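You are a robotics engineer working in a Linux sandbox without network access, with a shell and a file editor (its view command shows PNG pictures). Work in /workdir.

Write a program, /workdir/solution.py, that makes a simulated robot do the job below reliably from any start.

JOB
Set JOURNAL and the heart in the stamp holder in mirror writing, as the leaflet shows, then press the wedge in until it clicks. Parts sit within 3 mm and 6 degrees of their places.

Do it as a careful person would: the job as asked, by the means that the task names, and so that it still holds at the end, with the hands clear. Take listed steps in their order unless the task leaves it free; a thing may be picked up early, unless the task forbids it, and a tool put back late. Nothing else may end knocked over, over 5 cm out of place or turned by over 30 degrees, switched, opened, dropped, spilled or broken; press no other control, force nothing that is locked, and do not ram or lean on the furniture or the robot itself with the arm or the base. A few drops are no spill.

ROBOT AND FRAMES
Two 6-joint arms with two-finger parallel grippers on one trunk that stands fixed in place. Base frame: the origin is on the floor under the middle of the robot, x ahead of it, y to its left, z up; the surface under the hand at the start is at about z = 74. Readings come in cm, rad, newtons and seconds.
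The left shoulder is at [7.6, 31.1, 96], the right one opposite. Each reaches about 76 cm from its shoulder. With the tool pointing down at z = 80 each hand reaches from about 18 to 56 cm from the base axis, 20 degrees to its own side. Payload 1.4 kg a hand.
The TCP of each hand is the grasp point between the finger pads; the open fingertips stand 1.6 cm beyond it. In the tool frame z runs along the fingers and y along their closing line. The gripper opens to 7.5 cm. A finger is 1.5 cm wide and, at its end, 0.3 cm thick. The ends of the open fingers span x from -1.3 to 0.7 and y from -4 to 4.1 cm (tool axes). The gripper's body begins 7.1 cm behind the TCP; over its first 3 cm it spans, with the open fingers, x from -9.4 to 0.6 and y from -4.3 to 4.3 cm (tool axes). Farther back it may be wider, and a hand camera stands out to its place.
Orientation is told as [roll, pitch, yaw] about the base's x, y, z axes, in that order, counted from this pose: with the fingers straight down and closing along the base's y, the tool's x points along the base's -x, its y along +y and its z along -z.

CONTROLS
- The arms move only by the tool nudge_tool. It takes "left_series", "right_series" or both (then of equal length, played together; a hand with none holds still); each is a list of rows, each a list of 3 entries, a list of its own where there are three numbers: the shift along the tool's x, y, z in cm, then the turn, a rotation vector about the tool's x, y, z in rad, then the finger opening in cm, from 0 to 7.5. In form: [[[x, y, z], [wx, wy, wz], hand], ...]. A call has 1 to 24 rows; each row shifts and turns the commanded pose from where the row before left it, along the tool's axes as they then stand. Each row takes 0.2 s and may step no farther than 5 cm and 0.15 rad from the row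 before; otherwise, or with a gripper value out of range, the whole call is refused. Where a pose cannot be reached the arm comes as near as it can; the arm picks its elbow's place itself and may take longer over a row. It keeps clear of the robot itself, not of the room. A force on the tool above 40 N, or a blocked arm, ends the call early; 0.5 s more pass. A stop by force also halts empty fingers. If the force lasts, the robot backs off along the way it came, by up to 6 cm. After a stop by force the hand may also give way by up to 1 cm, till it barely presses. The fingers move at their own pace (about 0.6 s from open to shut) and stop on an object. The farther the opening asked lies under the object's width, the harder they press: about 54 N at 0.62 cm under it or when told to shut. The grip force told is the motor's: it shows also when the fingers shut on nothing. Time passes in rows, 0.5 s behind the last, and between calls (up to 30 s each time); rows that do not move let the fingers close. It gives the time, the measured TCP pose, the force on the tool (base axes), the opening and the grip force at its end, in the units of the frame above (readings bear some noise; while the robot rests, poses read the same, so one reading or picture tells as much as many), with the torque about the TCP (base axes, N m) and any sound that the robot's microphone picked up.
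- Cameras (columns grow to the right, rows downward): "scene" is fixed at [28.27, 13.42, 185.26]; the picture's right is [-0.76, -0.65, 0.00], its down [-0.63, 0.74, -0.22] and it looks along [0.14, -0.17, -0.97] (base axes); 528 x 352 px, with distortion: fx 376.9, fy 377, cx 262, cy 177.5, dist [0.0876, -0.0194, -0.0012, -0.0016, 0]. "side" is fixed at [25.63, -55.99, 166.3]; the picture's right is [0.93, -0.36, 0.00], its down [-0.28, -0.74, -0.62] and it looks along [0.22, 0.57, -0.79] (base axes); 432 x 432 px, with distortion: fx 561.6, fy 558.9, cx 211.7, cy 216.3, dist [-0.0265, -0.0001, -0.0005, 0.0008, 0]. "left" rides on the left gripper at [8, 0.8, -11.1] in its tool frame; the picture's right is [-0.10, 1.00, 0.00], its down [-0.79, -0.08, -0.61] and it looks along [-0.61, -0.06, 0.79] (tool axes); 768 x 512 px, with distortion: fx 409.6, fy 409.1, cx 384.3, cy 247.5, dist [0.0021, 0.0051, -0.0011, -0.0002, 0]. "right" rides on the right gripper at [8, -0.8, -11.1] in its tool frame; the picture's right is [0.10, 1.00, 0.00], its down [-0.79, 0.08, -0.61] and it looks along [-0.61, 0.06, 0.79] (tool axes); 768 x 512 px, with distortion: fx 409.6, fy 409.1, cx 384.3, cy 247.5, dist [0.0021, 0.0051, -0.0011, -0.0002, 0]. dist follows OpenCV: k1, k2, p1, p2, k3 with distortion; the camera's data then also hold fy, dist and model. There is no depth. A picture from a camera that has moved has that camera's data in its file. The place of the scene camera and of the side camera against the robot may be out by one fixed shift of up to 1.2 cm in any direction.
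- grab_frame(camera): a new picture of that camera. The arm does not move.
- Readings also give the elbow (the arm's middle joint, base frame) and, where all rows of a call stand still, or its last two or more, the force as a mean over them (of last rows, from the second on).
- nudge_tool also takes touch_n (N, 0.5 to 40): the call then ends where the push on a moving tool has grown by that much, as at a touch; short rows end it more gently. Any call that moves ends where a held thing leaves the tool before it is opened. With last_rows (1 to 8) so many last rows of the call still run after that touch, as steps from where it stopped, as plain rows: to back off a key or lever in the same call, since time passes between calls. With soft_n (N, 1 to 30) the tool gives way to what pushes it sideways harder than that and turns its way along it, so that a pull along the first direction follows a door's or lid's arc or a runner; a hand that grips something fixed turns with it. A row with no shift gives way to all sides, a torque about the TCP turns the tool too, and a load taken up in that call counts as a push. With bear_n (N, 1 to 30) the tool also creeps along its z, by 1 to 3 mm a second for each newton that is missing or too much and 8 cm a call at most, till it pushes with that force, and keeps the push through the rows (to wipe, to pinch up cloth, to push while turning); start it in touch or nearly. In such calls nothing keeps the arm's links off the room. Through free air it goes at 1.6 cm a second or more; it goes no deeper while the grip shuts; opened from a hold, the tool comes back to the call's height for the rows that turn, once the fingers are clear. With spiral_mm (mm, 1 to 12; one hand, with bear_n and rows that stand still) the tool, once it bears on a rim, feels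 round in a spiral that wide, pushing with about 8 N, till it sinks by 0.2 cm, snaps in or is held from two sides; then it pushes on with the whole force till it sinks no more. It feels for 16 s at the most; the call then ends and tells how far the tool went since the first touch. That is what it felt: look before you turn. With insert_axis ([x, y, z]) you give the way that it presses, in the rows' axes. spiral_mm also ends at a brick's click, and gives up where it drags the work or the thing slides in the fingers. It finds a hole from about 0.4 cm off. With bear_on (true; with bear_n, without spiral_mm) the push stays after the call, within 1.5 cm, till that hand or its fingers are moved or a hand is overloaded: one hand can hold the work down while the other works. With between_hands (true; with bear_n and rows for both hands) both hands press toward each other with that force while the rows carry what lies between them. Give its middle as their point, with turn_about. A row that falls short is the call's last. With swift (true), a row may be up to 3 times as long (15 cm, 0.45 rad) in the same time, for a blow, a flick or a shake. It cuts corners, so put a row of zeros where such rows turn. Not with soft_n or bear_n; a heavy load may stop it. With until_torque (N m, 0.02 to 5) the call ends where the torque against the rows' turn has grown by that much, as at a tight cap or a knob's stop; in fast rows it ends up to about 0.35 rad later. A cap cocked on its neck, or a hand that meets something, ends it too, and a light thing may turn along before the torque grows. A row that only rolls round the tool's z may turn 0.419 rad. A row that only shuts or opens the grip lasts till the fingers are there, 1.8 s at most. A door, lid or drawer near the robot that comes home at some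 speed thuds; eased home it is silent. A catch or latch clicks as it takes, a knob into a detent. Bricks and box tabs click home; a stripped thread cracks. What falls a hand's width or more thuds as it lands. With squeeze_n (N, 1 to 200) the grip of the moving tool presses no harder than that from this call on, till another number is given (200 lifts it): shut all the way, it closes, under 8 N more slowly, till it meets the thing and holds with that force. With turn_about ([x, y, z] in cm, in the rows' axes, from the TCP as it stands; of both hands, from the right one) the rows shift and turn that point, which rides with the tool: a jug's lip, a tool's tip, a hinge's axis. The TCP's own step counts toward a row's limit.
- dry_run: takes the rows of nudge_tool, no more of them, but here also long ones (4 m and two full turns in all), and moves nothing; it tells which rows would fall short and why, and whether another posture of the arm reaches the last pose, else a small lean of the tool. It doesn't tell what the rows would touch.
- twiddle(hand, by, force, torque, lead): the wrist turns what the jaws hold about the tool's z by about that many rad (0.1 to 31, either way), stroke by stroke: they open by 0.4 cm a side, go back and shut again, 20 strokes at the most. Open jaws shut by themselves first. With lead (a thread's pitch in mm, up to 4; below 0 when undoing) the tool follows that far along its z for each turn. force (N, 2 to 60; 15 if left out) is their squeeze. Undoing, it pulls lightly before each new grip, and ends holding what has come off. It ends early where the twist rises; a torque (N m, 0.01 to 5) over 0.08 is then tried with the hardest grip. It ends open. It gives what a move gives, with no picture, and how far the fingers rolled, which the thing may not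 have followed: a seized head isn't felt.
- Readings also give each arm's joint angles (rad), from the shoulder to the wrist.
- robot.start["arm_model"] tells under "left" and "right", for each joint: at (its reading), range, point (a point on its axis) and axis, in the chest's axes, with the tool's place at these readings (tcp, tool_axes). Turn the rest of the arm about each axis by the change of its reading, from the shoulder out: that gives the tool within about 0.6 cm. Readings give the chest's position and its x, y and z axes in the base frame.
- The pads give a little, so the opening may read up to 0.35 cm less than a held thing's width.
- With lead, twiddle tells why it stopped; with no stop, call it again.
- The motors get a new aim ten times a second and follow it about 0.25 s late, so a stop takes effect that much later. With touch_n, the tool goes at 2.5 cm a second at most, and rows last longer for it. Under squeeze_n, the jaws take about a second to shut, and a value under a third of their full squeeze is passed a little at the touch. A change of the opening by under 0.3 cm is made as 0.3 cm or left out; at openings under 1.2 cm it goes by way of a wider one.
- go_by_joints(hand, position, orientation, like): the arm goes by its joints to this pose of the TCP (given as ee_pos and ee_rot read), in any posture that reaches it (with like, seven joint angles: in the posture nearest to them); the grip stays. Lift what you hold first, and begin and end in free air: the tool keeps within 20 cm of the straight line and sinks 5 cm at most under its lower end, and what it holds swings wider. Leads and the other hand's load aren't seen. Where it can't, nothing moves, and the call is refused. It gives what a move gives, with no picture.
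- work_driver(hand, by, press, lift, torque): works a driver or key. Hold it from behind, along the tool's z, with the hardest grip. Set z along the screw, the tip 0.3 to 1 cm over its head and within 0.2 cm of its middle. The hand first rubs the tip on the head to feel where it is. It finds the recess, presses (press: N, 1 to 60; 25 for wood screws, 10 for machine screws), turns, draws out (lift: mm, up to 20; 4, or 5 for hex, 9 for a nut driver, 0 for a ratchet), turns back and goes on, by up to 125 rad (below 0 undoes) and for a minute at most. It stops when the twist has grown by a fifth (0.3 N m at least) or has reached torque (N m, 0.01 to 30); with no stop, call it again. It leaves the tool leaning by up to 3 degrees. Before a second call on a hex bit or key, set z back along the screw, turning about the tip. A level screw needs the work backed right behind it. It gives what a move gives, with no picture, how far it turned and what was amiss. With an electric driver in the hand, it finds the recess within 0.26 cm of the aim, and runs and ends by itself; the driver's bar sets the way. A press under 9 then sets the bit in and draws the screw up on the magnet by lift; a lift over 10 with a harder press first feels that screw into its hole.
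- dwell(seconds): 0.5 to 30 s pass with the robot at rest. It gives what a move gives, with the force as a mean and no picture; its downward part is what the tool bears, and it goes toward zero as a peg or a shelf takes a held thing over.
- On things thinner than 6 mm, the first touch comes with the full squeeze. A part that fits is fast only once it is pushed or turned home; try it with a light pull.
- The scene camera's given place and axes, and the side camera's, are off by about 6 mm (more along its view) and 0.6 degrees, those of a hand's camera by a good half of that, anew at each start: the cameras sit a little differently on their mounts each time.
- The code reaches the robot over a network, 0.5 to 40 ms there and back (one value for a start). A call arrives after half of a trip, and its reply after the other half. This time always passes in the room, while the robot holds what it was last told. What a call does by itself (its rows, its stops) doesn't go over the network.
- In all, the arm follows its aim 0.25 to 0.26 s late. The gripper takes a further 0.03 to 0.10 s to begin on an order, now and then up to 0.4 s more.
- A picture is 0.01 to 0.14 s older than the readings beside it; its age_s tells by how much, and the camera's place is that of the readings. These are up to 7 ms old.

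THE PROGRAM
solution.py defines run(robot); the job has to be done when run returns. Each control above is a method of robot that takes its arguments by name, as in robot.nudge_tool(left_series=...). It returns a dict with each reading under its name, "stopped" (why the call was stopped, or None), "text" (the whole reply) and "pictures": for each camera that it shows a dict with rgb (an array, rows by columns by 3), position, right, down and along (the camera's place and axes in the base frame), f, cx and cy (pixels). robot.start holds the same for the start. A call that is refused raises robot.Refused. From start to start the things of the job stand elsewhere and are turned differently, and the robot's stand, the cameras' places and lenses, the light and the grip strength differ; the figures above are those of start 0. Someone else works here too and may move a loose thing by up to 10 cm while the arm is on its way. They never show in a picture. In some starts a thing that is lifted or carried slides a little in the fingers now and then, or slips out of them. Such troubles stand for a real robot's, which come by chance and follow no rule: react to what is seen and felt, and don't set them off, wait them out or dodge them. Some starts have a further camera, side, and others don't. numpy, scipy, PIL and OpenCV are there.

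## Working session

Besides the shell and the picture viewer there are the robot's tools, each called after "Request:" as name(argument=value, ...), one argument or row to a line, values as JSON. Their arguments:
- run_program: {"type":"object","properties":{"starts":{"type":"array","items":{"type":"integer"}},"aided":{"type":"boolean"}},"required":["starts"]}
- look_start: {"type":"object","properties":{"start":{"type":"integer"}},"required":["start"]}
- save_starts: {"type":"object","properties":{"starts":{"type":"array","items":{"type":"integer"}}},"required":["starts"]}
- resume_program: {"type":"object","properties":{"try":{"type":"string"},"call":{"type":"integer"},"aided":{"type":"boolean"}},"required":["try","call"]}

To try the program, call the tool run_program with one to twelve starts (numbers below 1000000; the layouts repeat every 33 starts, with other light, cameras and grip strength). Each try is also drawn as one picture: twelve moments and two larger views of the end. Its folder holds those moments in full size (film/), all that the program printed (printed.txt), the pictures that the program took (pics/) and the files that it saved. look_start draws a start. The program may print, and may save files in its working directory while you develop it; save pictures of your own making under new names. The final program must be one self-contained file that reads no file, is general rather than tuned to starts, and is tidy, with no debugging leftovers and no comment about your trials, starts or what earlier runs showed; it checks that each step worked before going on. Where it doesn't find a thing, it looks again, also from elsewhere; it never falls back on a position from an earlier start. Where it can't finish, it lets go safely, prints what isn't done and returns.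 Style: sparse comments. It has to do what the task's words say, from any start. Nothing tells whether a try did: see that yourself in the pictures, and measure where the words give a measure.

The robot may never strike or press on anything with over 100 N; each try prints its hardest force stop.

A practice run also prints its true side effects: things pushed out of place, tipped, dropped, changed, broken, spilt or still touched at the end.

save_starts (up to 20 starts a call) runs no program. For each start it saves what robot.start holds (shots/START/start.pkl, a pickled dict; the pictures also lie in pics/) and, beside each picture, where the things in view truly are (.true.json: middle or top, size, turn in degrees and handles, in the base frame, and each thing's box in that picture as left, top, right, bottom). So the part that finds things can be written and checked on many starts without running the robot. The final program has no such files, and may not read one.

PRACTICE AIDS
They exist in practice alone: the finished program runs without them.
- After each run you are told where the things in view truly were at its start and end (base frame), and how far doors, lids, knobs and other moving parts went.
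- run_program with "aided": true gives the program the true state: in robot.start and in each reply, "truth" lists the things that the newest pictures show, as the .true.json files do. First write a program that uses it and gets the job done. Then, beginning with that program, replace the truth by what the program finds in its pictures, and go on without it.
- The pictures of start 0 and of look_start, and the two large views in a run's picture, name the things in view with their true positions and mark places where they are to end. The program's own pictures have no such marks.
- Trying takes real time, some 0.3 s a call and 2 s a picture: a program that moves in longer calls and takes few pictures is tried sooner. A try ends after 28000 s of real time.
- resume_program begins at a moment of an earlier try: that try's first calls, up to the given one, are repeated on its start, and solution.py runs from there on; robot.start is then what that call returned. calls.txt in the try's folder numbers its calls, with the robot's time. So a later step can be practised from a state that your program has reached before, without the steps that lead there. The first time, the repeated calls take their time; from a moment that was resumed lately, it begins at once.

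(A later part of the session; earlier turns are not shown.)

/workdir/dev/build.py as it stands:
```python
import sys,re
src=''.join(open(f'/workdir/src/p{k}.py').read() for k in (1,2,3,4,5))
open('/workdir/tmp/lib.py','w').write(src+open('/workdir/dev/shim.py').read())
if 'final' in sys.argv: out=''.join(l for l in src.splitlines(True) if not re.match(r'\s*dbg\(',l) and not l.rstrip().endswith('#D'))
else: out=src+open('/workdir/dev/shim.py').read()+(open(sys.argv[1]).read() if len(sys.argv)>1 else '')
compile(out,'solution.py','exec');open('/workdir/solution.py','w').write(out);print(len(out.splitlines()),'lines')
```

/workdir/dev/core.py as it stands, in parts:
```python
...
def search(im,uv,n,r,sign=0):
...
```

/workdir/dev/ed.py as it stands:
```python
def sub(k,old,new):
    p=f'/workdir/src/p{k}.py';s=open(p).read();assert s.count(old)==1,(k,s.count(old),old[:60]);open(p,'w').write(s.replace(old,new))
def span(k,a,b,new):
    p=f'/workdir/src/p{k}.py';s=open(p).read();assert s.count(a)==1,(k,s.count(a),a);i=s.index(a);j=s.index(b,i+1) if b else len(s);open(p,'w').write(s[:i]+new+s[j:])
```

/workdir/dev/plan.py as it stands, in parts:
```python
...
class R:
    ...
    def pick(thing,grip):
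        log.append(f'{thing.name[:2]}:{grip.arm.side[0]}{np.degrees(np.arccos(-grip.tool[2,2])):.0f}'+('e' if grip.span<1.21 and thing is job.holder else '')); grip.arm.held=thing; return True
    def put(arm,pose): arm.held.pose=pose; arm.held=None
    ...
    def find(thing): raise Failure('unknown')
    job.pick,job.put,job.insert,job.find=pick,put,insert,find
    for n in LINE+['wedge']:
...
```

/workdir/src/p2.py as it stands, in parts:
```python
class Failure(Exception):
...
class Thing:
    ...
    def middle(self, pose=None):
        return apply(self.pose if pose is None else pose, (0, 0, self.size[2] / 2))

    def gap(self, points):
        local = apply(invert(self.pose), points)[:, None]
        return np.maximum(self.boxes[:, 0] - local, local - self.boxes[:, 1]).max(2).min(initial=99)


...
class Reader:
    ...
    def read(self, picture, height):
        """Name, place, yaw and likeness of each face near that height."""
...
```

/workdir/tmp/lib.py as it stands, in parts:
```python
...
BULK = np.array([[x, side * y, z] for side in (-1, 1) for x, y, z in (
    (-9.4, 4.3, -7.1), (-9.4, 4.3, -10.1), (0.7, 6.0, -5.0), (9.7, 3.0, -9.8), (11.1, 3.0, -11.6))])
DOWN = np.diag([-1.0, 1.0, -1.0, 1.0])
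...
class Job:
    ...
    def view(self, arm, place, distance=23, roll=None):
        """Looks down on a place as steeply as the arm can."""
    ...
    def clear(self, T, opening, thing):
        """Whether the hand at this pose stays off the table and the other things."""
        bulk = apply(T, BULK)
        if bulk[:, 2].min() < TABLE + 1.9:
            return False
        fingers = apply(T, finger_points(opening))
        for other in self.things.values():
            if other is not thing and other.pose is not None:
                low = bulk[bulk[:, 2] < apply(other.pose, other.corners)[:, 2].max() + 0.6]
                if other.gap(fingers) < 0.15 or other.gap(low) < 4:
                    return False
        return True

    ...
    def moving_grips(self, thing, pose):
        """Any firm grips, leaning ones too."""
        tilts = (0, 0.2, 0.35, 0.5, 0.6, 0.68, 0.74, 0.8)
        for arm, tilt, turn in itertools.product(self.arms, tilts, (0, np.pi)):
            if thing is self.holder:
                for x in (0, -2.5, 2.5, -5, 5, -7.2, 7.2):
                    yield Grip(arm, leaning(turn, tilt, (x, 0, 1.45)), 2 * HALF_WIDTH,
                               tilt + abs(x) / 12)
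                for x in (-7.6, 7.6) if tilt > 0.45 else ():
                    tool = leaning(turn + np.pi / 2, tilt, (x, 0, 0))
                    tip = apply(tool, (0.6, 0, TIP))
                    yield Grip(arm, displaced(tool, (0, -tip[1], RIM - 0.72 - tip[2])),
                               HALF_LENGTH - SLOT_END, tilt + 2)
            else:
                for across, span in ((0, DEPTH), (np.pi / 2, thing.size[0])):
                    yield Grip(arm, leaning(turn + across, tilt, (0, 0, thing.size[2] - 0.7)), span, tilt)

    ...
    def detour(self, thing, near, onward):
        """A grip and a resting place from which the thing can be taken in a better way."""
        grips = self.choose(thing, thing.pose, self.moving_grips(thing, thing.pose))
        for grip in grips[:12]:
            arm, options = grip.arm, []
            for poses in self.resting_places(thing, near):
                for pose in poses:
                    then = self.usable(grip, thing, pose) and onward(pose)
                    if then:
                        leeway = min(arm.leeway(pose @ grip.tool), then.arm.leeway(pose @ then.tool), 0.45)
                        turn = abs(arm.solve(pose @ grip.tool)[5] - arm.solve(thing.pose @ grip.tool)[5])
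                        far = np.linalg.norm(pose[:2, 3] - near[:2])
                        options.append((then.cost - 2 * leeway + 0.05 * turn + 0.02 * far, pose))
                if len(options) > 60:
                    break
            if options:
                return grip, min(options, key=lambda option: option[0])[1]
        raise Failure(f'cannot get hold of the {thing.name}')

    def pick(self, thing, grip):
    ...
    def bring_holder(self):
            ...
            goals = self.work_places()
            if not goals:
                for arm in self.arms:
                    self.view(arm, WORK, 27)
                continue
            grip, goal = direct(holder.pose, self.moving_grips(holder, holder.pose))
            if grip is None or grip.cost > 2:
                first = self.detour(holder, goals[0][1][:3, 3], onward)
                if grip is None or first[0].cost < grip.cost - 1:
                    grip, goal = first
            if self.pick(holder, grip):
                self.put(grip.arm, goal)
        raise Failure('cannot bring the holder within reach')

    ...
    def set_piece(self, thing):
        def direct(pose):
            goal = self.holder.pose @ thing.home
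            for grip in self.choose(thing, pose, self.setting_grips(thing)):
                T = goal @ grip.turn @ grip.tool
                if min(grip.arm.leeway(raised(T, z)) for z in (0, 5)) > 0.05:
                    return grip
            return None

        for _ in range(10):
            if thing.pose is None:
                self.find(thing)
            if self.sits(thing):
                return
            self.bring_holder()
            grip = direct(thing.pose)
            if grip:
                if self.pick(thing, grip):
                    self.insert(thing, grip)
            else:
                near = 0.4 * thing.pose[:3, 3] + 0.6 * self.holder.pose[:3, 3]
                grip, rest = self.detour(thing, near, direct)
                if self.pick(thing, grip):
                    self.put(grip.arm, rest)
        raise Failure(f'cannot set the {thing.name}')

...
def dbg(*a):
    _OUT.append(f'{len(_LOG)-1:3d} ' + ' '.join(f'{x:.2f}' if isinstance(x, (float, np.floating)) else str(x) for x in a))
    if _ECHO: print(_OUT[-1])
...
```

```bash
cd /workdir; python - <<'E'
import sys; sys.path[:0]=['dev']
from ed import *
sub(1,'''    (-9.4, 4.3, -7.1), (-9.4, 4.3, -10.1), (0.7, 6.0, -5.0), (9.7, 3.0, -9.8), (11.1, 3.0, -11.6))])''',
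'''    (-9.4, 4.3, -7.1), (-9.4, 4.3, -10.1), (0.7, 6.0, -5.0), (9.7, 3.0, -9.8), (9.7, 1.0, -9.8),
    (11.1, 3.0, -11.6), (11.1, 1.0, -11.6))])''')
sub(5,"other.gap(low) < 4","other.gap(low) < 2.3")
sub(5,"tilts = (0, 0.2, 0.35, 0.5, 0.6, 0.68, 0.74, 0.8)","tilts = (0, 0.2, 0.35, 0.5, 0.6, 0.68, 0.74, 0.77, 0.8, 0.83)")
sub(5,'''        raise Failure(f'cannot get hold of the {thing.name}')
''','''        return None, None

    def move(self, thing, grip, goal):
        """Carries a thing to a place on the table; with no grip for it, looks at it more closely."""
        if grip is None:
            for arm in self.arms:
                self.view(arm, thing.middle(), 16)
        elif self.pick(thing, grip):
            self.put(grip.arm, goal)
''')
sub(5,'''                if grip is None or first[0].cost < grip.cost - 1:
                    grip, goal = first
            if self.pick(holder, grip):
                self.put(grip.arm, goal)
''','''                if grip is None or first[0] and first[0].cost < grip.cost - 1:
                    grip, goal = first
            self.move(holder, grip, goal)
''')
sub(5,'''                grip, rest = self.detour(thing, near, direct)
                if self.pick(thing, grip):
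                    self.put(grip.arm, rest)
''','''                self.move(thing, *self.detour(thing, near, direct))
''')
E
python dev/build.py; sed -i 's/job.pick,job.put,job.insert,job.find=pick,put,insert,find/job.pick,job.put,job.insert,job.find=pick,put,insert,find; job.view=lambda *a: log.append("VIEW")/' dev/plan.py; timeout 500 python dev/plan.py 2>&1 | tail -35
```

```text
1724 lines
0 ho:l42e J:l20 l O:l11 r r r l l l r r 3s
1 ho:l0 l l r r l l l r r 0s
2 ho:r20 l l r r N:l0 l A:l0 l L:l0 l r r 1s
3 ho:r20 ho:l0 l l r R:r20 r l l l r r 3s
4 ho:r34 l l r r l A:l0 l L:l0 l r r 1s
5 ho:l11 J:l11 l l r R:r11 r l A:l20 l l r r 1s
6 ho:r34 ho:l0 l l r R:r29 r l l l r we:r20 r 3s
7 ho:l34 ho:r0 J:l0 l l r r l A:l11 l l r r 4s
8 ho:r20 l l r r l l l r r 0s
9 ho:r20 l l r r l l l r r 0s
10 ho:r0 l l r r l l l r r 0s
11 ho:r20 J:l20 l O:l11 r r R:r20 r l l l r r 1s
12 ho:l11 J:l0 l O:l0 l r R:r20 r N:l0 l A:l0 l L:l0 l r r 2s
13 ho:r44 J:l20 l O:l11 l r r l A:l0 l l r r 1s
14 ho:l0 J:l44 l O:l29 r r r N:l20 r A:l29 l L:l11 l r r 2s
15 ho:r0 J:l34 l O:l20 r r r N:l20 r A:l29 l L:l11 l r r 2s
16 ho:r0 l l r r l l l r r 0s
17 ho:l0 l l r r l l l r r 0s
18 ho:l20 l l r r N:l0 r A:l0 r L:l0 r he:r0 r we:r11 r 2s
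19 ho:r20 J:l11 r l U:r0 r R:r29 r l l l r r 1s
20 ho:r34 J:l20 l l r R:r0 r l A:l29 l L:l11 l r r 2s
21 ho:r29 ho:l0 J:l20 l l r R:r11 r l A:l20 l l r r 3s
22 ho:l20 ho:l0 l l r R:r11 r l l l r r 3s
23 ho:l0 l l r r l l l r r 0s
24 ho:r42e J:l20 r l U:r11 r R:r29 r l A:l20 l l he:r11 r r 3s
25 ho:r34e ho:r0 J:l11 r l r r l l l r r 3s
26 ho:r29 ho:l0 l l r r l l l r r 3s
27 ho:r39 ho:l0 l l r r l l l r r 2s
28 ho:r42e l l r r l l l r r 2s
29 ho:r20 l l r r l l l r r 0s
30 ho:r29e ho:r0 l l r r l l l r r 3s
31 ho:l39 J:l0 r l r R:r11 r l l l r r 1s
32 ho:r20 l l U:r11 r R:r20 r N:l0 l A:l0 l L:l0 l r r 2s
```

Request:
run_program(
  starts=[84,90,94,100,101,102,103,104,105,106,107,108],
  aided=true,
)

```text
start 84: the program ran to its end; ended at 525 s after 350 calls; force stops 0; side effects: none; picture: runs/034_start84/film.png
truly, at the start (base frame, cm): stamp holder middle [52.8, 1.1, 75.0], turned -24.0 degrees; letter j block middle [38.4, 17.6, 75.6], turned -130.0 degrees; letter o block middle [33.7, 21.5, 75.6], turned -130.0 degrees; letter u block middle [50.9, -23.9, 75.6], turned -57.0 degrees; letter r block middle [56.0, -20.7, 75.6], turned -57.0 degrees; letter n block middle [37.3, 25.7, 75.6], turned -130.0 degrees; letter a block middle [45.4, 26.1, 75.6], turned -130.0 degrees; letter l block middle [40.8, 29.9, 75.6], turned -130.0 degrees; heart block middle [53.9, -28.5, 75.6], turned -57.0 degrees; locking wedge middle [56.9, -33.2, 75.5], turned -57.0 degrees; letter e block middle [41.9, 21.8, 75.6], turned -130.0 degrees; grey type tray middle [39.6, 23.8, 74.4], turned -130.0 degrees
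truly, at the end (base frame, cm): stamp holder middle [29.7, -0.7, 75.0], turned -90.0 degrees; letter j block middle [29.7, -7.1, 76.2], turned -90.0 degrees; letter o block middle [29.7, -5.6, 76.2], turned -90.0 degrees; letter u block middle [29.7, -4.0, 76.2], turned -90.0 degrees; letter r block middle [29.7, -2.3, 76.2], turned -90.0 degrees; letter n block middle [29.7, -0.7, 76.2], turned -90.0 degrees; letter a block middle [29.7, 1.0, 76.2], turned -90.0 degrees; letter l block middle [29.7, 2.5, 76.2], turned -90.0 degrees; heart block middle [29.7, 4.0, 76.2], turned -90.0 degrees; locking wedge middle [29.7, 5.5, 76.1], turned 90.0 degrees; grey type tray middle [39.6, 23.8, 74.4], turned -130.0 degrees; letter e block middle [41.9, 21.8, 75.6], turned -130.0 degrees; white type tray middle [56.5, -26.9, 74.4], turned -57.0 degrees
done
calls 351 real 371

start 90: the program ran to its end; ended at 531 s after 365 calls; force stops 0; side effects: none; picture: runs/034_start90/film.png
truly, at the start (base frame, cm): stamp holder middle [68.2, -3.9, 75.0], turned -98.0 degrees; letter j block middle [55.8, 9.2, 75.6], turned -102.0 degrees; letter o block middle [49.9, 10.4, 75.6], turned -102.0 degrees; letter u block middle [57.9, -22.3, 75.6], turned -117.0 degrees; letter r block middle [63.3, -25.0, 75.6], turned -117.0 degrees; letter n block middle [51.0, 15.8, 75.6], turned -102.0 degrees; letter a block middle [58.0, 19.9, 75.6], turned -102.0 degrees; letter l block middle [52.1, 21.1, 75.6], turned -102.0 degrees; heart block middle [55.5, -27.3, 75.6], turned -117.0 degrees; locking wedge middle [53.0, -32.2, 75.5], turned -117.0 degrees; letter t block middle [58.4, -34.9, 75.6], turned -117.0 degrees; white type tray middle [58.1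, -28.6, 74.4], turned -117.0 degrees
truly, at the end (base frame, cm): stamp holder middle [29.7, -0.7, 75.0], turned -92.0 degrees; letter j block middle [29.5, -7.0, 76.2], turned -91.0 degrees; letter o block middle [29.5, -5.5, 76.2], turned -92.0 degrees; letter u block middle [29.6, -3.9, 76.2], turned -92.0 degrees; letter r block middle [29.7, -2.2, 76.2], turned -92.0 degrees; letter n block middle [29.7, -0.6, 76.2], turned -92.0 degrees; letter a block middle [29.8, 1.0, 76.2], turned -92.0 degrees; letter l block middle [29.8, 2.5, 76.2], turned -92.0 degrees; heart block middle [29.9, 4.0, 76.2], turned -92.0 degrees; locking wedge middle [29.9, 5.6, 76.1], turned -92.0 degrees; letter t block middle [58.4, -34.9, 75.6], turned -117.0 degrees; white type tray middle [58.1, -28.6, 74.4], turned -117.0 degrees; letter s block middle [60.8, -29.9, 75.6], turned -117.0 degrees
done
calls 366 real 386

start 94: the program ran to its end; ended at 400 s after 271 calls; force stops 0; side effects: none; picture: runs/034_start94/film.png
truly, at the start (base frame, cm): stamp holder middle [71.0, -23.8, 75.0], turned -85.0 degrees; letter j block middle [47.9, 3.3, 75.6], turned -108.0 degrees; letter o block middle [42.1, 5.1, 75.6], turned -108.0 degrees; letter u block middle [45.5, -27.6, 75.6], turned -76.0 degrees; letter r block middle [51.3, -26.2, 75.6], turned -76.0 degrees; letter n block middle [43.8, 10.4, 75.6], turned -108.0 degrees; letter a block middle [51.3, 13.7, 75.6], turned -108.0 degrees; letter l block middle [45.5, 15.6, 75.6], turned -108.0 degrees; heart block middle [46.8, -33.0, 75.6], turned -76.0 degrees; locking wedge middle [48.1, -38.3, 75.5], turned -76.0 degrees; white type tray middle [49.7, -32.3, 74.4], turned -76.0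 degrees; letter s block middle [52.6, -31.5, 75.6], turned -76.0 degrees; letter t block middle [54.0, -36.9, 75.6], turned -76.0 degrees; letter e block middle [49.6, 8.5, 75.6], turned -108.0 degrees; grey type tray middle [46.7, 9.4, 74.4], turned -108.0 degrees
truly, at the end (base frame, cm): stamp holder middle [33.6, -0.9, 75.0], turned -80.0 degrees; letter j block middle [34.7, -7.2, 76.2], turned -80.0 degrees; letter o block middle [34.4, -5.7, 76.2], turned -80.0 degrees; letter u block middle [34.1, -4.1, 76.2], turned -80.0 degrees; letter r block middle [33.8, -2.5, 76.2], turned -80.0 degrees; letter n block middle [33.5, -0.9, 76.2], turned -80.0 degrees; letter a block middle [33.3, 0.7, 76.2], turned -80.0 degrees; letter l block middle [33.0, 2.2, 76.2], turned -80.0 degrees; heart block middle [32.8, 3.7, 76.2], turned -80.0 degrees; locking wedge middle [32.5, 5.3, 76.1], turned 100.0 degrees; white type tray middle [49.7, -32.3, 74.4], turned -76.0 degrees; letter t block middle [54.0, -36.9, 75.6], turned -76.0 degrees; letter s block middle [52.6, -31.5, 75.6], turned -76.0 degrees
done
calls 272 real 293

start 100: the program ran to its end; ended at 394 s after 262 calls; force stops 0; side effects: none; picture: runs/034_start100/film.png
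truly, at the start (base frame, cm): stamp holder middle [49.2, 13.3, 75.0], turned 22.0 degrees; letter j block middle [54.2, 25.7, 75.6], turned -82.0 degrees; letter o block middle [48.3, 24.8, 75.6], turned -82.0 degrees; letter u block middle [39.3, -4.2, 75.6], turned -61.0 degrees; letter r block middle [44.6, -1.3, 75.6], turned -61.0 degrees; letter n block middle [47.4, 30.2, 75.6], turned -82.0 degrees; letter a block middle [52.6, 36.5, 75.6], turned -82.0 degrees; letter l block middle [46.6, 35.7, 75.6], turned -82.0 degrees; heart block middle [42.0, -9.0, 75.6], turned -61.0 degrees; locking wedge middle [44.7, -13.8, 75.5], turned -61.0 degrees; grey type tray middle [50.4, 30.7, 74.4], turned -82.0 degrees; letter e block middle [53.4, 31.1, 75.6], turned -82.0 degrees; letter t block middle [49.9, -10.9, 75.6], turned -61.0 degrees; white type tray middle [44.6, -7.5, 74.4], turned -61.0 degrees; letter s block middle [47.2, -6.1, 75.6], turned -61.0 degrees
truly, at the end (base frame, cm): stamp holder middle [30.8, -1.1, 75.0], turned -98.0 degrees; letter j block middle [30.0, -7.3, 76.2], turned -97.0 degrees; letter o block middle [30.2, -5.8, 76.2], turned -98.0 degrees; letter u block middle [30.4, -4.2, 76.2], turned -98.0 degrees; letter r block middle [30.6, -2.6, 76.2], turned -98.0 degrees; letter n block middle [30.9, -0.9, 76.2], turned -98.0 degrees; letter a block middle [31.1, 0.7, 76.2], turned -98.0 degrees; letter l block middle [31.3, 2.2, 76.2], turned -98.0 degrees; heart block middle [31.4, 3.7, 76.2], turned -98.0 degrees; locking wedge middle [31.7, 5.1, 76.1], turned 82.0 degrees; grey type tray middle [50.4, 30.7, 74.4], turned -82.0 degrees; letter e block middle [53.4, 31.1, 75.6], turned -82.0 degrees
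done
calls 263 real 294

start 101: the program ran to its end; ended at 482 s after 308 calls; force stops 0; side effects: none; picture: runs/034_start101/film.png
truly, at the start (base frame, cm): stamp holder middle [55.2, -7.9, 75.0], turned -91.0 degrees; letter j block middle [41.8, 19.5, 75.6], turned -127.0 degrees; letter o block middle [37.1, 23.2, 75.6], turned -127.0 degrees; letter u block middle [40.7, -15.8, 75.6], turned -103.0 degrees; letter r block middle [46.6, -17.1, 75.6], turned -103.0 degrees; letter n block middle [40.4, 27.6, 75.6], turned -127.0 degrees; letter a block middle [48.5, 28.3, 75.6], turned -127.0 degrees; letter l block middle [43.7, 31.9, 75.6], turned -127.0 degrees; heart block middle [39.5, -21.1, 75.6], turned -103.0 degrees; locking wedge middle [38.3, -26.5, 75.5], turned -103.0 degrees; letter e block middle [45.2, 23.9, 75.6], turned -127.0 degrees; grey type tray middle [42.8, 25.7, 74.4], turned -127.0 degrees; white type tray middle [42.5, -21.8, 74.4], turned -103.0 degrees; letter s block middle [45.4, -22.4, 75.6], turned -103.0 degrees; letter t block middle [44.2, -27.8, 75.6], turned -103.0 degrees
truly, at the end (base frame, cm): stamp holder middle [30.3, -1.7, 75.0], turned -91.0 degrees; letter j block middle [30.2, -8.1, 76.2], turned -91.0 degrees; letter o block middle [30.2, -6.6, 76.2], turned -91.0 degrees; letter u block middle [30.3, -5.0, 76.2], turned -91.0 degrees; letter r block middle [30.3, -3.3, 76.2], turned -91.0 degrees; letter n block middle [30.3, -1.7, 76.2], turned -91.0 degrees; letter a block middle [30.4, -0.1, 76.2], turned -91.0 degrees; letter l block middle [30.4, 1.4, 76.2], turned -91.0 degrees; heart block middle [30.4, 2.9, 76.2], turned -91.0 degrees; locking wedge middle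 [30.4, 4.6, 76.1], turned 89.0 degrees; letter t block middle [44.2, -27.8, 75.6], turned -103.0 degrees; grey type tray middle [42.8, 25.7, 74.4], turned -127.0 degrees; letter e block middle [45.2, 23.9, 75.6], turned -127.0 degrees; white type tray middle [42.5, -21.8, 74.4], turned -103.0 degrees; letter s block middle [45.4, -22.4, 75.6], turned -103.0 degrees
done
calls 309 real 348

start 102: the program ran to its end; ended at 463 s after 304 calls; force stops 0; side effects: none; picture: runs/034_start102/film.png
truly, at the start (base frame, cm): stamp holder middle [49.8, 0.0, 75.0], turned 56.0 degrees; letter j block middle [51.8, 18.5, 75.6], turned -110.0 degrees; letter o block middle [46.1, 20.6, 75.6], turned -110.0 degrees; letter u block middle [51.7, -17.8, 75.6], turned -95.0 degrees; letter r block middle [57.6, -18.4, 75.6], turned -95.0 degrees; letter n block middle [48.0, 25.7, 75.6], turned -110.0 degrees; letter a block middle [55.6, 28.8, 75.6], turned -110.0 degrees; letter l block middle [49.9, 30.9, 75.6], turned -110.0 degrees; heart block middle [51.2, -23.3, 75.6], turned -95.0 degrees; locking wedge middle [50.7, -28.8, 75.5], turned -95.0 degrees; letter t block middle [56.6, -29.3, 75.6], turned -95.0 degrees; white type tray middle [54.2, -23.6, 74.4], turned -95.0 degrees; grey type tray middle [50.9, 24.7, 74.4], turned -110.0 degrees; letter s block middle [57.1, -23.9, 75.6], turned -95.0 degrees; letter e block middle [53.7, 23.7, 75.6], turned -110.0 degrees
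truly, at the end (base frame, cm): stamp holder middle [31.4, -1.4, 75.0], turned -90.0 degrees; letter j block middle [31.4, -7.8, 76.2], turned -90.0 degrees; letter o block middle [31.4, -6.3, 76.2], turned -90.0 degrees; letter u block middle [31.4, -4.7, 76.2], turned -90.0 degrees; letter r block middle [31.4, -3.1, 76.2], turned -90.0 degrees; letter n block middle [31.4, -1.4, 76.2], turned -91.0 degrees; letter a block middle [31.4, 0.3, 76.2], turned -90.0 degrees; letter l block middle [31.4, 1.8, 76.2], turned -90.0 degrees; heart block middle [31.4, 3.2, 76.2], turned -90.0 degrees; locking wedge middle [31.4, 4.8, 76.1], turned 90.0 degrees; grey type tray middle [50.9, 24.7, 74.4], turned -110.0 degrees; letter t block middle [56.6, -29.3, 75.6], turned -95.0 degrees; letter e block middle [53.7, 23.7, 75.6], turned -110.0 degrees; white type tray middle [54.2, -23.6, 74.4], turned -95.0 degrees; letter s block middle [57.1, -23.9, 75.6], turned -95.0 degrees
done
calls 305 real 333

start 103: the program ran to its end; ended at 486 s after 296 calls; force stops 0; side effects: none; picture: runs/034_start103/film.png
truly, at the start (base frame, cm): stamp holder middle [56.4, 2.2, 75.0], turned -174.0 degrees; letter j block middle [48.1, 15.4, 75.6], turned -125.0 degrees; letter o block middle [43.2, 18.8, 75.6], turned -125.0 degrees; letter u block middle [36.4, -16.5, 75.6], turned -69.0 degrees; letter r block middle [42.0, -14.4, 75.6], turned -69.0 degrees; letter n block middle [46.3, 23.3, 75.6], turned -125.0 degrees; letter a block middle [54.4, 24.4, 75.6], turned -125.0 degrees; letter l block middle [49.5, 27.8, 75.6], turned -125.0 degrees; heart block middle [38.4, -21.7, 75.6], turned -69.0 degrees; locking wedge middle [40.4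, -26.8, 75.5], turned -69.0 degrees; letter s block middle [44.0, -19.5, 75.6], turned -69.0 degrees; white type tray middle [41.2, -20.6, 74.4], turned -69.0 degrees; letter t block middle [46.0, -24.6, 75.6], turned -69.0 degrees; letter e block middle [51.3, 19.9, 75.6], turned -125.0 degrees; grey type tray middle [48.8, 21.6, 74.4], turned -125.0 degrees
truly, at the end (base frame, cm): stamp holder middle [31.1, -2.4, 75.0], turned -88.0 degrees; letter j block middle [31.3, -8.7, 76.2], turned -88.0 degrees; letter o block middle [31.3, -7.3, 76.2], turned -88.0 degrees; letter u block middle [31.2, -5.6, 76.2], turned -88.0 degrees; letter r block middle [31.2, -4.0, 76.2], turned -88.0 degrees; letter n block middle [31.1, -2.4, 76.2], turned -88.0 degrees; letter a block middle [31.0, -0.7, 76.2], turned -88.0 degrees; letter l block middle [31.0, 0.8, 76.2], turned -88.0 degrees; heart block middle [31.0, 2.2, 76.2], turned -88.0 degrees; locking wedge middle [30.9, 3.9, 76.1], turned 93.0 degrees; letter t block middle [46.0, -24.6, 75.6], turned -69.0 degrees; white type tray middle [41.2, -20.6, 74.4], turned -69.0 degrees; letter s block middle [44.0, -19.5, 75.6], turned -69.0 degrees; grey type tray middle [48.8, 21.6, 74.4], turned -125.0 degrees; letter e block middle [51.3, 19.9, 75.6], turned -125.0 degrees
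done
calls 297 real 339

start 104: the program ran to its end; ended at 444 s after 303 calls; force stops 0; side effects: none; picture: runs/034_start104/film.png
truly, at the start (base frame, cm): stamp holder middle [48.7, 2.4, 75.0], turned 45.0 degrees; letter j block middle [58.2, 22.3, 75.6], turned -94.0 degrees; letter o block middle [52.3, 22.8, 75.6], turned -94.0 degrees; letter u block middle [48.5, -15.6, 75.6], turned -108.0 degrees; letter r block middle [54.2, -17.5, 75.6], turned -108.0 degrees; letter n block middle [52.7, 28.3, 75.6], turned -94.0 degrees; letter a block middle [59.1, 33.3, 75.6], turned -94.0 degrees; letter l block middle [53.1, 33.8, 75.6], turned -94.0 degrees; heart block middle [46.8, -20.8, 75.6], turned -108.0 degrees; locking wedge middle [45.1, -26.1, 75.5], turned -108.0 degrees; grey type tray middle [55.7, 28.0, 74.4], turned -94.0 degrees; letter e block middle [58.7, 27.8, 75.6], turned -94.0 degrees; letter t block middle [50.8, -27.9, 75.6], turned -108.0 degrees; white type tray middle [49.6, -21.8, 74.4], turned -108.0 degrees; letter s block middle [52.5, -22.7, 75.6], turned -108.0 degrees
truly, at the end (base frame, cm): stamp holder middle [31.4, -0.6, 75.0], turned -90.0 degrees; letter j block middle [31.4, -7.0, 76.2], turned -90.0 degrees; letter o block middle [31.4, -5.5, 76.2], turned -90.0 degrees; letter u block middle [31.4, -3.9, 76.2], turned -90.0 degrees; letter r block middle [31.4, -2.3, 76.2], turned -90.0 degrees; letter n block middle [31.4, -0.6, 76.2], turned -90.0 degrees; letter a block middle [31.4, 1.0, 76.2], turned -90.0 degrees; letter l block middle [31.4, 2.5, 76.2], turned -90.0 degrees; heart block middle [31.4, 4.0, 76.2], turned -90.0 degrees; locking wedge middle [31.4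, 5.6, 76.1], turned -90.0 degrees; letter t block middle [50.8, -27.9, 75.6], turned -108.0 degrees; white type tray middle [49.6, -21.8, 74.4], turned -108.0 degrees; grey type tray middle [55.7, 28.0, 74.4], turned -94.0 degrees; letter s block middle [52.5, -22.7, 75.6], turned -108.0 degrees; letter e block middle [58.7, 27.8, 75.6], turned -94.0 degrees
done
calls 304 real 327

start 105: the program ran to its end; ended at 446 s after 305 calls; force stops 0; side effects: none; picture: runs/034_start105/film.png
truly, at the start (base frame, cm): stamp holder middle [62.4, -7.7, 75.0], turned 57.0 degrees; letter j block middle [49.2, 7.1, 75.6], turned -101.0 degrees; letter o block middle [43.3, 8.3, 75.6], turned -101.0 degrees; letter u block middle [57.2, -26.5, 75.6], turned -83.0 degrees; letter r block middle [63.1, -25.7, 75.6], turned -83.0 degrees; letter n block middle [44.4, 13.7, 75.6], turned -101.0 degrees; letter a block middle [51.4, 17.9, 75.6], turned -101.0 degrees; letter l block middle [45.5, 19.1, 75.6], turned -101.0 degrees; heart block middle [57.9, -32.0, 75.6], turned -83.0 degrees; locking wedge middle [58.6, -37.4, 75.5], turned -83.0 degrees; grey type tray middle [47.3, 13.1, 74.4], turned -101.0 degrees; letter e block middle [50.3, 12.5, 75.6], turned -101.0 degrees
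truly, at the end (base frame, cm): stamp holder middle [30.7, -1.3, 75.0], turned -89.0 degrees; letter j block middle [30.8, -7.7, 76.2], turned -89.0 degrees; letter o block middle [30.8, -6.2, 76.2], turned -89.0 degrees; letter u block middle [30.8, -4.5, 76.2], turned -89.0 degrees; letter r block middle [30.7, -2.9, 76.2], turned -89.0 degrees; letter n block middle [30.7, -1.3, 76.2], turned -89.0 degrees; letter a block middle [30.7, 0.4, 76.2], turned -89.0 degrees; letter l block middle [30.6, 1.9, 76.2], turned -89.0 degrees; heart block middle [30.6, 3.3, 76.2], turned -89.0 degrees; locking wedge middle [30.6, 5.0, 76.1], turned -89.0 degrees; white type tray middle [60.9, -31.6, 74.4], turned -83.0 degrees; letter t block middle [64.6, -36.6, 75.6], turned -83.0 degrees
done
calls 306 real 327

start 106: the program ran to its end; ended at 492 s after 315 calls; force stops 0; side effects: none; picture: runs/034_start106/film.png
truly, at the start (base frame, cm): stamp holder middle [57.5, 2.4, 75.0], turned 104.0 degrees; letter j block middle [57.0, 22.4, 75.6], turned -95.0 degrees; letter o block middle [51.0, 23.0, 75.6], turned -95.0 degrees; letter u block middle [42.6, -20.5, 75.6], turned -93.0 degrees; letter r block middle [48.6, -20.7, 75.6], turned -93.0 degrees; letter n block middle [51.5, 28.5, 75.6], turned -95.0 degrees; letter a block middle [58.0, 33.4, 75.6], turned -95.0 degrees; letter l block middle [52.0, 33.9, 75.6], turned -95.0 degrees; heart block middle [42.4, -26.0, 75.6], turned -93.0 degrees; locking wedge middle [42.1, -31.5, 75.5], turned -93.0 degrees; white type tray middle [45.4, -26.1, 74.4], turned -93.0 degrees; letter s block middle [48.4, -26.2, 75.6], turned -93.0 degrees; letter t block middle [48.1, -31.7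, 75.6], turned -93.0 degrees; grey type tray middle [54.5, 28.2, 74.4], turned -95.0 degrees
truly, at the end (base frame, cm): stamp holder middle [31.4, -1.4, 75.0], turned -89.0 degrees; letter j block middle [31.5, -7.8, 76.2], turned -89.0 degrees; letter o block middle [31.5, -6.3, 76.2], turned -89.0 degrees; letter u block middle [31.4, -4.7, 76.2], turned -89.0 degrees; letter r block middle [31.4, -3.0, 76.2], turned -89.0 degrees; letter n block middle [31.4, -1.4, 76.2], turned -89.0 degrees; letter a block middle [31.3, 0.2, 76.2], turned -89.0 degrees; letter l block middle [31.3, 1.7, 76.2], turned -89.0 degrees; heart block middle [31.3, 3.2, 76.2], turned -89.0 degrees; locking wedge middle [31.2, 4.8, 76.1], turned 91.0 degrees; letter t block middle [48.1, -31.7, 75.6], turned -93.0 degrees; white type tray middle [45.4, -26.1, 74.4], turned -93.0 degrees; letter s block middle [48.4, -26.2, 75.6], turned -93.0 degrees; grey type tray middle [54.5, 28.2, 74.4], turned -95.0 degrees; letter e block middle [57.5, 27.9, 75.6], turned -95.0 degrees
done
calls 316 real 356

start 107: the program ran to its end; ended at 417 s after 267 calls; force stops 0; side effects: none; picture: runs/034_start107/film.png
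truly, at the start (base frame, cm): stamp holder middle [51.2, 0.3, 75.0], turned -165.0 degrees; letter j block middle [50.6, 14.1, 75.6], turned -89.0 degrees; letter o block middle [44.6, 14.0, 75.6], turned -89.0 degrees; letter u block middle [38.5, -11.0, 75.6], turned -99.0 degrees; letter r block middle [44.4, -11.9, 75.6], turned -99.0 degrees; letter n block middle [44.4, 19.5, 75.6], turned -89.0 degrees; letter a block middle [50.3, 25.1, 75.6], turned -89.0 degrees; letter l block middle [44.3, 25.0, 75.6], turned -89.0 degrees; heart block middle [37.6, -16.4, 75.6], turned -99.0 degrees; locking wedge middle [36.7, -21.8, 75.5], turned -99.0 degrees; grey type tray middle [47.4, 19.5, 74.4], turned -89.0 degrees; letter e block middle [50.4, 19.6, 75.6], turned -89.0 degrees; white type tray middle [40.5, -16.9, 74.4], turned -99.0 degrees; letter s block middle [43.5, -17.4, 75.6], turned -99.0 degrees; letter t block middle [42.6, -22.8, 75.6], turned -99.0 degrees
truly, at the end (base frame, cm): stamp holder middle [30.1, -1.7, 75.0], turned -90.0 degrees; letter j block middle [30.1, -8.1, 76.2], turned -90.0 degrees; letter o block middle [30.1, -6.7, 76.2], turned -90.0 degrees; letter u block middle [30.1, -5.0, 76.2], turned -90.0 degrees; letter r block middle [30.1, -3.4, 76.2], turned -90.0 degrees; letter n block middle [30.1, -1.7, 76.2], turned -90.0 degrees; letter a block middle [30.1, -0.1, 76.2], turned -90.0 degrees; letter l block middle [30.1, 1.4, 76.2], turned -90.0 degrees; heart block middle [30.1, 2.9, 76.2], turned -90.0 degrees; locking wedge middle [30.1, 4.5, 76.1], turned -90.0 degrees; letter t block middle [42.6, -22.8, 75.6], turned -99.0 degrees; white type tray middle [40.5, -16.9, 74.4], turned -99.0 degrees; letter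 s block middle [43.5, -17.4, 75.6], turned -99.0 degrees; grey type tray middle [47.4, 19.5, 74.4], turned -89.0 degrees; letter e block middle [50.4, 19.6, 75.6], turned -89.0 degrees
done
calls 268 real 303

start 108: the program ran to its end; ended at 431 s after 283 calls; force stops 0; side effects: none; picture: runs/034_start108/film.png
truly, at the start (base frame, cm): stamp holder middle [53.2, 1.9, 75.0], turned -142.0 degrees; letter j block middle [48.2, 23.5, 75.6], turned -106.0 degrees; letter o block middle [42.4, 25.2, 75.6], turned -106.0 degrees; letter u block middle [42.5, -16.9, 75.6], turned -72.0 degrees; letter r block middle [48.2, -15.1, 75.6], turned -72.0 degrees; letter n block middle [44.0, 30.4, 75.6], turned -106.0 degrees; letter a block middle [51.3, 34.0, 75.6], turned -106.0 degrees; letter l block middle [45.5, 35.7, 75.6], turned -106.0 degrees; heart block middle [44.2, -22.2, 75.6], turned -72.0 degrees; locking wedge middle [45.9, -27.4, 75.5], turned -72.0 degrees; grey type tray middle [46.8, 29.6, 74.4], turned -106.0 degrees; letter e block middle [49.7, 28.8, 75.6], turned -106.0 degrees; letter t block middle [51.6, -25.5, 75.6], turned -72.0 degrees; white type tray middle [47.0, -21.2, 74.4], turned -72.0 degrees; letter s block middle [49.9, -20.3, 75.6], turned -72.0 degrees
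truly, at the end (base frame, cm): stamp holder middle [30.2, -2.4, 75.0], turned -90.0 degrees; letter j block middle [30.2, -8.7, 76.2], turned -90.0 degrees; letter o block middle [30.2, -7.3, 76.2], turned -89.0 degrees; letter u block middle [30.2, -5.6, 76.2], turned -90.0 degrees; letter r block middle [30.2, -4.0, 76.2], turned -90.0 degrees; letter n block middle [30.2, -2.3, 76.2], turned -90.0 degrees; letter a block middle [30.2, -0.7, 76.2], turned -90.0 degrees; letter l block middle [30.2, 0.8, 76.2], turned -90.0 degrees; heart block middle [30.2, 2.3, 76.2], turned -90.0 degrees; locking wedge middle [30.2, 3.9, 76.1], turned 92.0 degrees; grey type tray middle [46.8, 29.6, 74.4], turned -106.0 degrees; letter e block middle [49.7, 28.8, 75.6], turned -106.0 degrees; letter t block middle [51.6, -25.5, 75.6], turned -72.0 degrees; white type tray middle [47.0, -21.2, 74.4], turned -72.0 degrees; letter s block middle [49.9, -20.3, 75.6], turned -72.0 degrees
done
calls 284 real 307
```

```bash
cd /workdir; cat > dev/an.py <<'E'
"""near-misses in the dbg logs of a batch"""
import sys,glob,re,numpy as np
for d in sorted(glob.glob(f'/workdir/runs/{sys.argv[1]}_*'),key=lambda s:int(s.split('start')[1])):
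    L=open(d+'/dbg.txt').read().split('\n'); ev=[]; name=''; picks=0; last=None; force=0
    for l in L:
        w=l.split()
        if len(w)<2: continue
        v=re.search(r'\[(.*?)\]',l); 
        if w[1]=='PICK': name=w[2]; picks+=1; ev+=[f'{w[0]}:repick {name}'] if last==('PICK',name) else []; last=('PICK',name)
        if w[1] in('PUT','INSERT'): ev+=[f'{w[0]}:reinsert {name}'] if last==(w[1],name) else []; last=(w[1],name)
        if w[1]=='lower' and float(v.group(1).split()[2])>.27: ev.append(f'{w[0]}:low{w[2]} {name}')
        if w[1] in('find','STOP','blocked','SURPRISE','right'): ev.append(f'{w[0]}:{w[1]} {w[2] if w[1]=="find" else ""}')
        if w[1]=='press': force=w[2]; ev+=[f'{w[0]}:press'] if w[2]=='8' else []
        if w[1]=='holder' and 'False' in l and float(w[2])>.6: ev.append(f'{w[0]}:notred')
        if w[1]=='hover' and ' ho' not in prev: ev.append(f'{w[0]}:blindhover')
        prev=l
    print(d[14:],picks,'picks',force,'N',' '.join(dict.fromkeys(ev)))
E
python dev/an.py 034
```

```text
034_start84 17 picks 24 N 19:find holder 28:repick holder 30:repick holder 67:find J 88:low1.00 O 92:find O 173:low1.00 N 177:find N 211:low1.00 A 215:find A 340:press
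034_start90 17 picks 16 N 24:STOP  25:STOP  26:STOP  28:STOP  29:STOP  31:STOP  32:STOP  115:find O 211:find N 248:find A 277:find heart 286:find heart 288:repick heart 357:press
034_start94 10 picks 24 N 25:STOP  26:STOP  27:STOP  29:STOP  30:STOP  32:STOP  33:STOP  59:find J 85:find O 90:find U 159:find N 181:low1.00 A 185:find A 261:press
034_start100 10 picks 16 N 52:find J 79:find O 148:find N 175:find A 254:press
034_start101 15 picks 12 N 44:blindhover 53:find J 66:repick O 68:repick O 88:find O 172:find N 301:press
034_start102 12 picks 28 N 68:low1.00 J 72:find J 94:low1.00 O 98:find O 181:low1.00 N 185:find N 214:SURPRISE  214:find A 260:low1.00 heart 293:press
034_start103 14 picks 12 N 18:find holder 21:repick holder 59:find J 71:repick O 73:repick O 95:find O 157:low1.00 N 161:find N 189:find A 256:find heart 289:press
034_start104 13 picks 12 N 69:find J 93:find O 176:low1.00 N 180:find N 220:find A 296:press
034_start105 13 picks 20 N 70:find J 97:find O 131:repick R 133:find R 135:repick R 184:find N 255:low1.60 heart 296:press
034_start106 15 picks 20 N 19:notred 19:find holder 24:repick holder 26:find holder 28:repick holder 41:STOP  42:STOP  97:find J 126:find O 195:find N 306:press
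034_start107 11 picks 20 N 18:find holder 27:repick holder 62:find J 88:find O 156:find N 258:press
034_start108 12 picks 24 N 56:find J 84:find O 141:repick N 143:find N 148:repick N 169:find N 273:press
```

```bash
cd /workdir; grep -h "lower 1.0\|lower 1.1" runs/034_*/dbg.txt | awk -F'[][]' '{split($2,a," "); printf "%.2f ", a[3]}' | tr ' ' '\n' | sort -n | tr '\n' ' '; echo; sed -n '/^205/,/^222/p' runs/034_start102/dbg.txt | grep -v like | cut -c1-180; echo; awk '$1>=247 && $1<=262' runs/034_start105/dbg.txt | grep -v like| cut -c1-180; echo; awk '$1>=16 && $1<=45' runs/034_start106/dbg.txt | grep -v like| cut -c1-250
```

```text
0.01 0.03 0.03 0.04 0.04 0.04 0.05 0.05 0.06 0.06 0.07 0.07 0.07 0.07 0.07 0.07 0.07 0.07 0.08 0.08 0.08 0.09 0.09 0.09 0.09 0.09 0.09 0.09 0.10 0.10 0.10 0.10 0.11 0.11 0.11 0.12 0.12 0.13 0.13 0.13 0.14 0.14 0.14 0.14 0.14 0.14 0.15 0.15 0.15 0.15 0.15 0.15 0.15 0.15 0.16 0.16 0.16 0.16 0.16 0.16 0.16 0.16 0.16 0.17 0.17 0.17 0.17 0.17 0.18 0.18 0.18 0.18 0.18 0.19 0.19 0.20 0.20 0.20 0.20 0.21 0.21 0.21 0.21 0.21 0.22 0.22 0.22 0.23 0.23 0.23 0.23 0.23 0.24 0.25 0.25 0.26 0.27 0.29 0.30 0.30 0.31 0.32 0.32 0.33 0.36 0.37 0.38 

247   hand heart 0.47 34 [-0.1  -0.01 -0.1   0.    0.03 -0.  ]
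247    wedge 2.62 [ 58.14 -37.86  74.59]
247  look right S0.9 we0.8  w [ 0.04 -0.02  0.02]
249   hand heart 0.35 34 [ 0.06  0.01  0.    0.    0.03 -0.  ]
249    holder 0.90 117 ends 34 40 True 61.15 59.35
249  look right ho0.9 J@6.35,0.02 O@4.90,-0.02 w [-0.  0. -0.]
249 INSERT heart [ 3.16 -0.14  4.81] 0.07
251   lower 2.85 [-0.1   0.05  0.1 ] [-0.1, 0.0, -0.4]
252   hand heart 0.43 35 [ 0.05  0.01  0.    0.    0.03 -0.  ]
252    holder 0.85 55 ends 0 0 True 56.39 57.26
252  look right ho0.9 N@-0.15,0.01 A@-1.79,-0.01 w [-0.   -0.02  0.  ]
252   hover [-0.11  0.15  2.93]
254   ready [0.02 0.04 2.67]
255   lower 1.60 [0.15 0.04 0.29] [-0.1, -1.6, 0.9]
256   lower 1.60 [0.02 0.07 0.04] [-3.6, -8.6, 0.8]
259   slid [0.19 0.04 1.63] [0.7, 2.4, -0.3]
260   lower 1.01 [0.02 0.1  0.09] [-3.8, -5.2, 1.1]

 16    wedge 2.73 [ 41.18 -30.92  74.62]
 16  look right R0.9 he0.7 U0.8 T0.8 S0.9 we0.9  w [-0.01 -0.01  0.01]
 16 PICK holder left [57.45  2.26 73.99] 1.81 tilt 0.60 span 3.64 at [ 0.65 -0.    2.22]
 19    holder 0.63 311 ends 9 40 False 77.71 67.62
 19    holder 0.63 291 ends 1 28 True 77.65 76.51
 19  look left   w [0. 0. 0.]
 19 find holder [57.45  2.27]
 21    holder 0.47 320 ends 9 34 True 79.24 79.38
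 21    holder 0.48 317 ends 4 33 True 64.13 70.43
 21  look left   w [0. 0. 0.]
 24    holder 0.74 318 ends 35 41 True 72.08 71.97
 24  look left ho0.7  w [-0.01  0.   -0.  ]
 24 PICK holder left [57.32  2.39 73.99] 1.80 tilt 0.60 span 3.64 at [ 0.65 -0.    2.22]
 26    holder 0.60 312 ends 11 40 False 76.92 67.64
 26    holder 0.59 312 ends 12 40 False 76.84 67.64
 26  look left   w [0. 0. 0.]
 26 find holder [57.32  2.39]
 28    holder 0.62 319 ends 23 35 True 78.63 79.21
 28  look left ho0.6  w [-0.04 -0.01 -0.  ]
 28 PICK holder left [57.38  2.3  73.98] 1.80 tilt 0.60 span 3.64 at [ 0.65 -0.    2.22]
 30    holder 0.52 298 ends 30 31 True 78.45 78.80
 30  look left ho0.5  w [0.01 0.   0.01]
 33  at grip [0.   0.04 0.04]
 34  shut 3.53 [-0.04  0.14  0.15]
 35   hand holder 0.39 277 [ 0.03 -0.   -0.12 -0.    0.01  0.  ]
 35    wedge 2.00 [ 40.08 -38.56  73.52]
 35  look left we0.6  w [-0.01  0.   -0.01]
 35 PUT holder [31.  2. 74.] 2.62
 38   hand holder 0.40 277 [ 0.02 -0.01 -0.11  0.    0.01 -0.  ]
 38  look left   w [0. 0. 0.]
 41 STOP None time_s: 86.8
 42 STOP None time_s: 88.0
 43    holder 0.60 316 ends 40 40 True 67.62 72.42
 43  look left ho0.6  w [0. 0. 0.]
 43 PICK holder right [30.91  1.88 74.  ] 2.62 tilt 0.00 span 3.64 at [ 0.1  -0.    2.45]
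```

```bash
cd /workdir; awk '$1>=200 && $1<=222' runs/034_start102/dbg.txt | grep -v like | cut -c1-180; python dev/sn.py 1 2 034_start102:72 034_start102:98 034_start102:185 034_start102:214 2>&1 | tail -12
```

```text
200   hand A 0.55 29 [-0.    0.01 -0.    0.   -0.    0.  ]
200    holder 0.85 156 ends 30 30 True 66.63 51.84
200  look left ho0.9  w [-0.   -0.    0.02]
200 INSERT A [-3.24 -0.2   4.46] 0.06
203   lower 2.85 [ 0.08  0.   -0.11] [-0.6, 0.5, 0.4]
204   hand A 0.45 29 [ 0. -0.  0.  0.  0.  0.]
204    holder 0.85 129 ends 29 30 True 62.45 45.70
204  look left ho0.9  w [0.02 0.02 0.01]
204   hover [0.03 0.06 2.73]
206   ready [0.   0.03 2.64]
207   lower 1.60 [-0.07 -0.06 -0.25] [0.4, 0.9, 0.2]
209   slid [0.37 0.   1.49] [-0.3, 0.3, -0.7]
210   lower 1.00 [-0.08 -0.07  0.17] [0.7, -0.2, 3.2]
214    holder 0.73 221 ends 10 10 True 66.82 70.79
214    SURPRISE [('holder', 38)]
214  look left ho0.7  w [-0. -0.  0.]
214 find A [31.38  0.86]
216    holder 0.72 214 ends 17 23 True 72.25 72.33
216  look left ho0.7 J@6.45,-0.04 O@4.93,-0.06 U@3.27,-0.01 R@1.61,-0.02 N@0.02,0.03 A@-1.85,0.01 w [-0.    0.01  0.  ]
216 PICK L left [49.18 30.78 74.4 ] -1.94 tilt 0.00 span 1.80 at [-0.47  0.    3.09]
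218  look left L0.9 E0.9  w [-0.01 -0.01 -0.03]
220  at grip [0.07 0.01 0.04]
221  shut 1.68 [-0.02  0.04  0.07]
222   hand L 0.48 27 [-0.02 -0.01  0.01  0.   -0.02 -0.  ]
222  look left   w [0. 0. 0.]
72    holder 0.81 122 ends 11 11 True 60.57 61.39
72  look left ho0.8 U1.0  w [-0.01  0.01  0.01]
98    holder 0.79 135 ends 11 11 True 61.41 63.58
98  look left ho0.8 U1.0  w [-0.    0.01  0.01]
185    holder 0.72 181 ends 11 11 True 66.81 68.62
185  look left ho0.7  w [0.   0.   0.01]
214    holder 0.73 221 ends 10 10 True 66.82 70.73
214    SURPRISE [('holder', 38)]
214  look left ho0.7  w [-0. -0.  0.]
```

View /workdir/tmp/a.png

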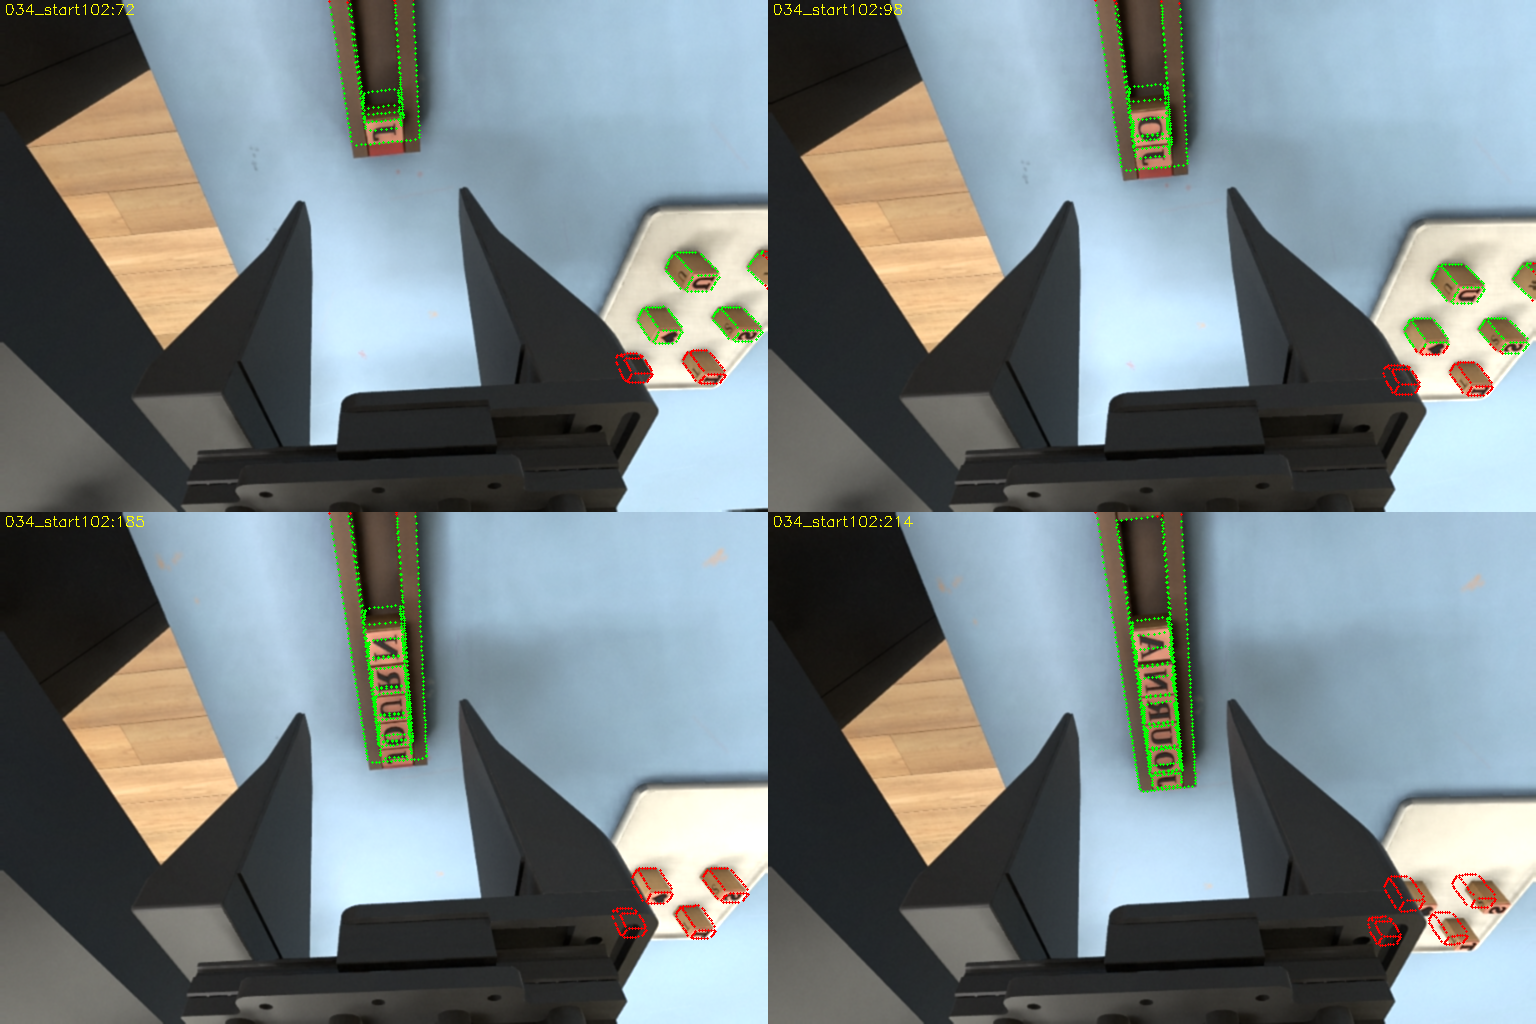

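```bash
cd /workdir; python dev/sn.py 1.25 2 034_start106:19:0,0,768,400 034_start106:21 034_start106:26 034_start106:30 2>&1 | tail -12
```

```text
19    holder 0.64 311 ends 9 40 False 77.71 67.62
19    holder 0.64 311 ends 9 40 False 77.65 67.62
19  look left   w [0. 0. 0.]
21    holder 0.47 320 ends 9 34 True 79.24 79.38
21    holder 0.48 317 ends 4 33 True 64.13 70.43
21  look left   w [0. 0. 0.]
26    holder 0.57 312 ends 11 40 False 76.92 67.64
26    holder 0.58 312 ends 12 40 False 76.84 67.64
26  look left   w [0. 0. 0.]
30    holder 0.52 298 ends 30 31 True 78.45 78.80
30  look left ho0.5  w [0.   0.   0.01]
```

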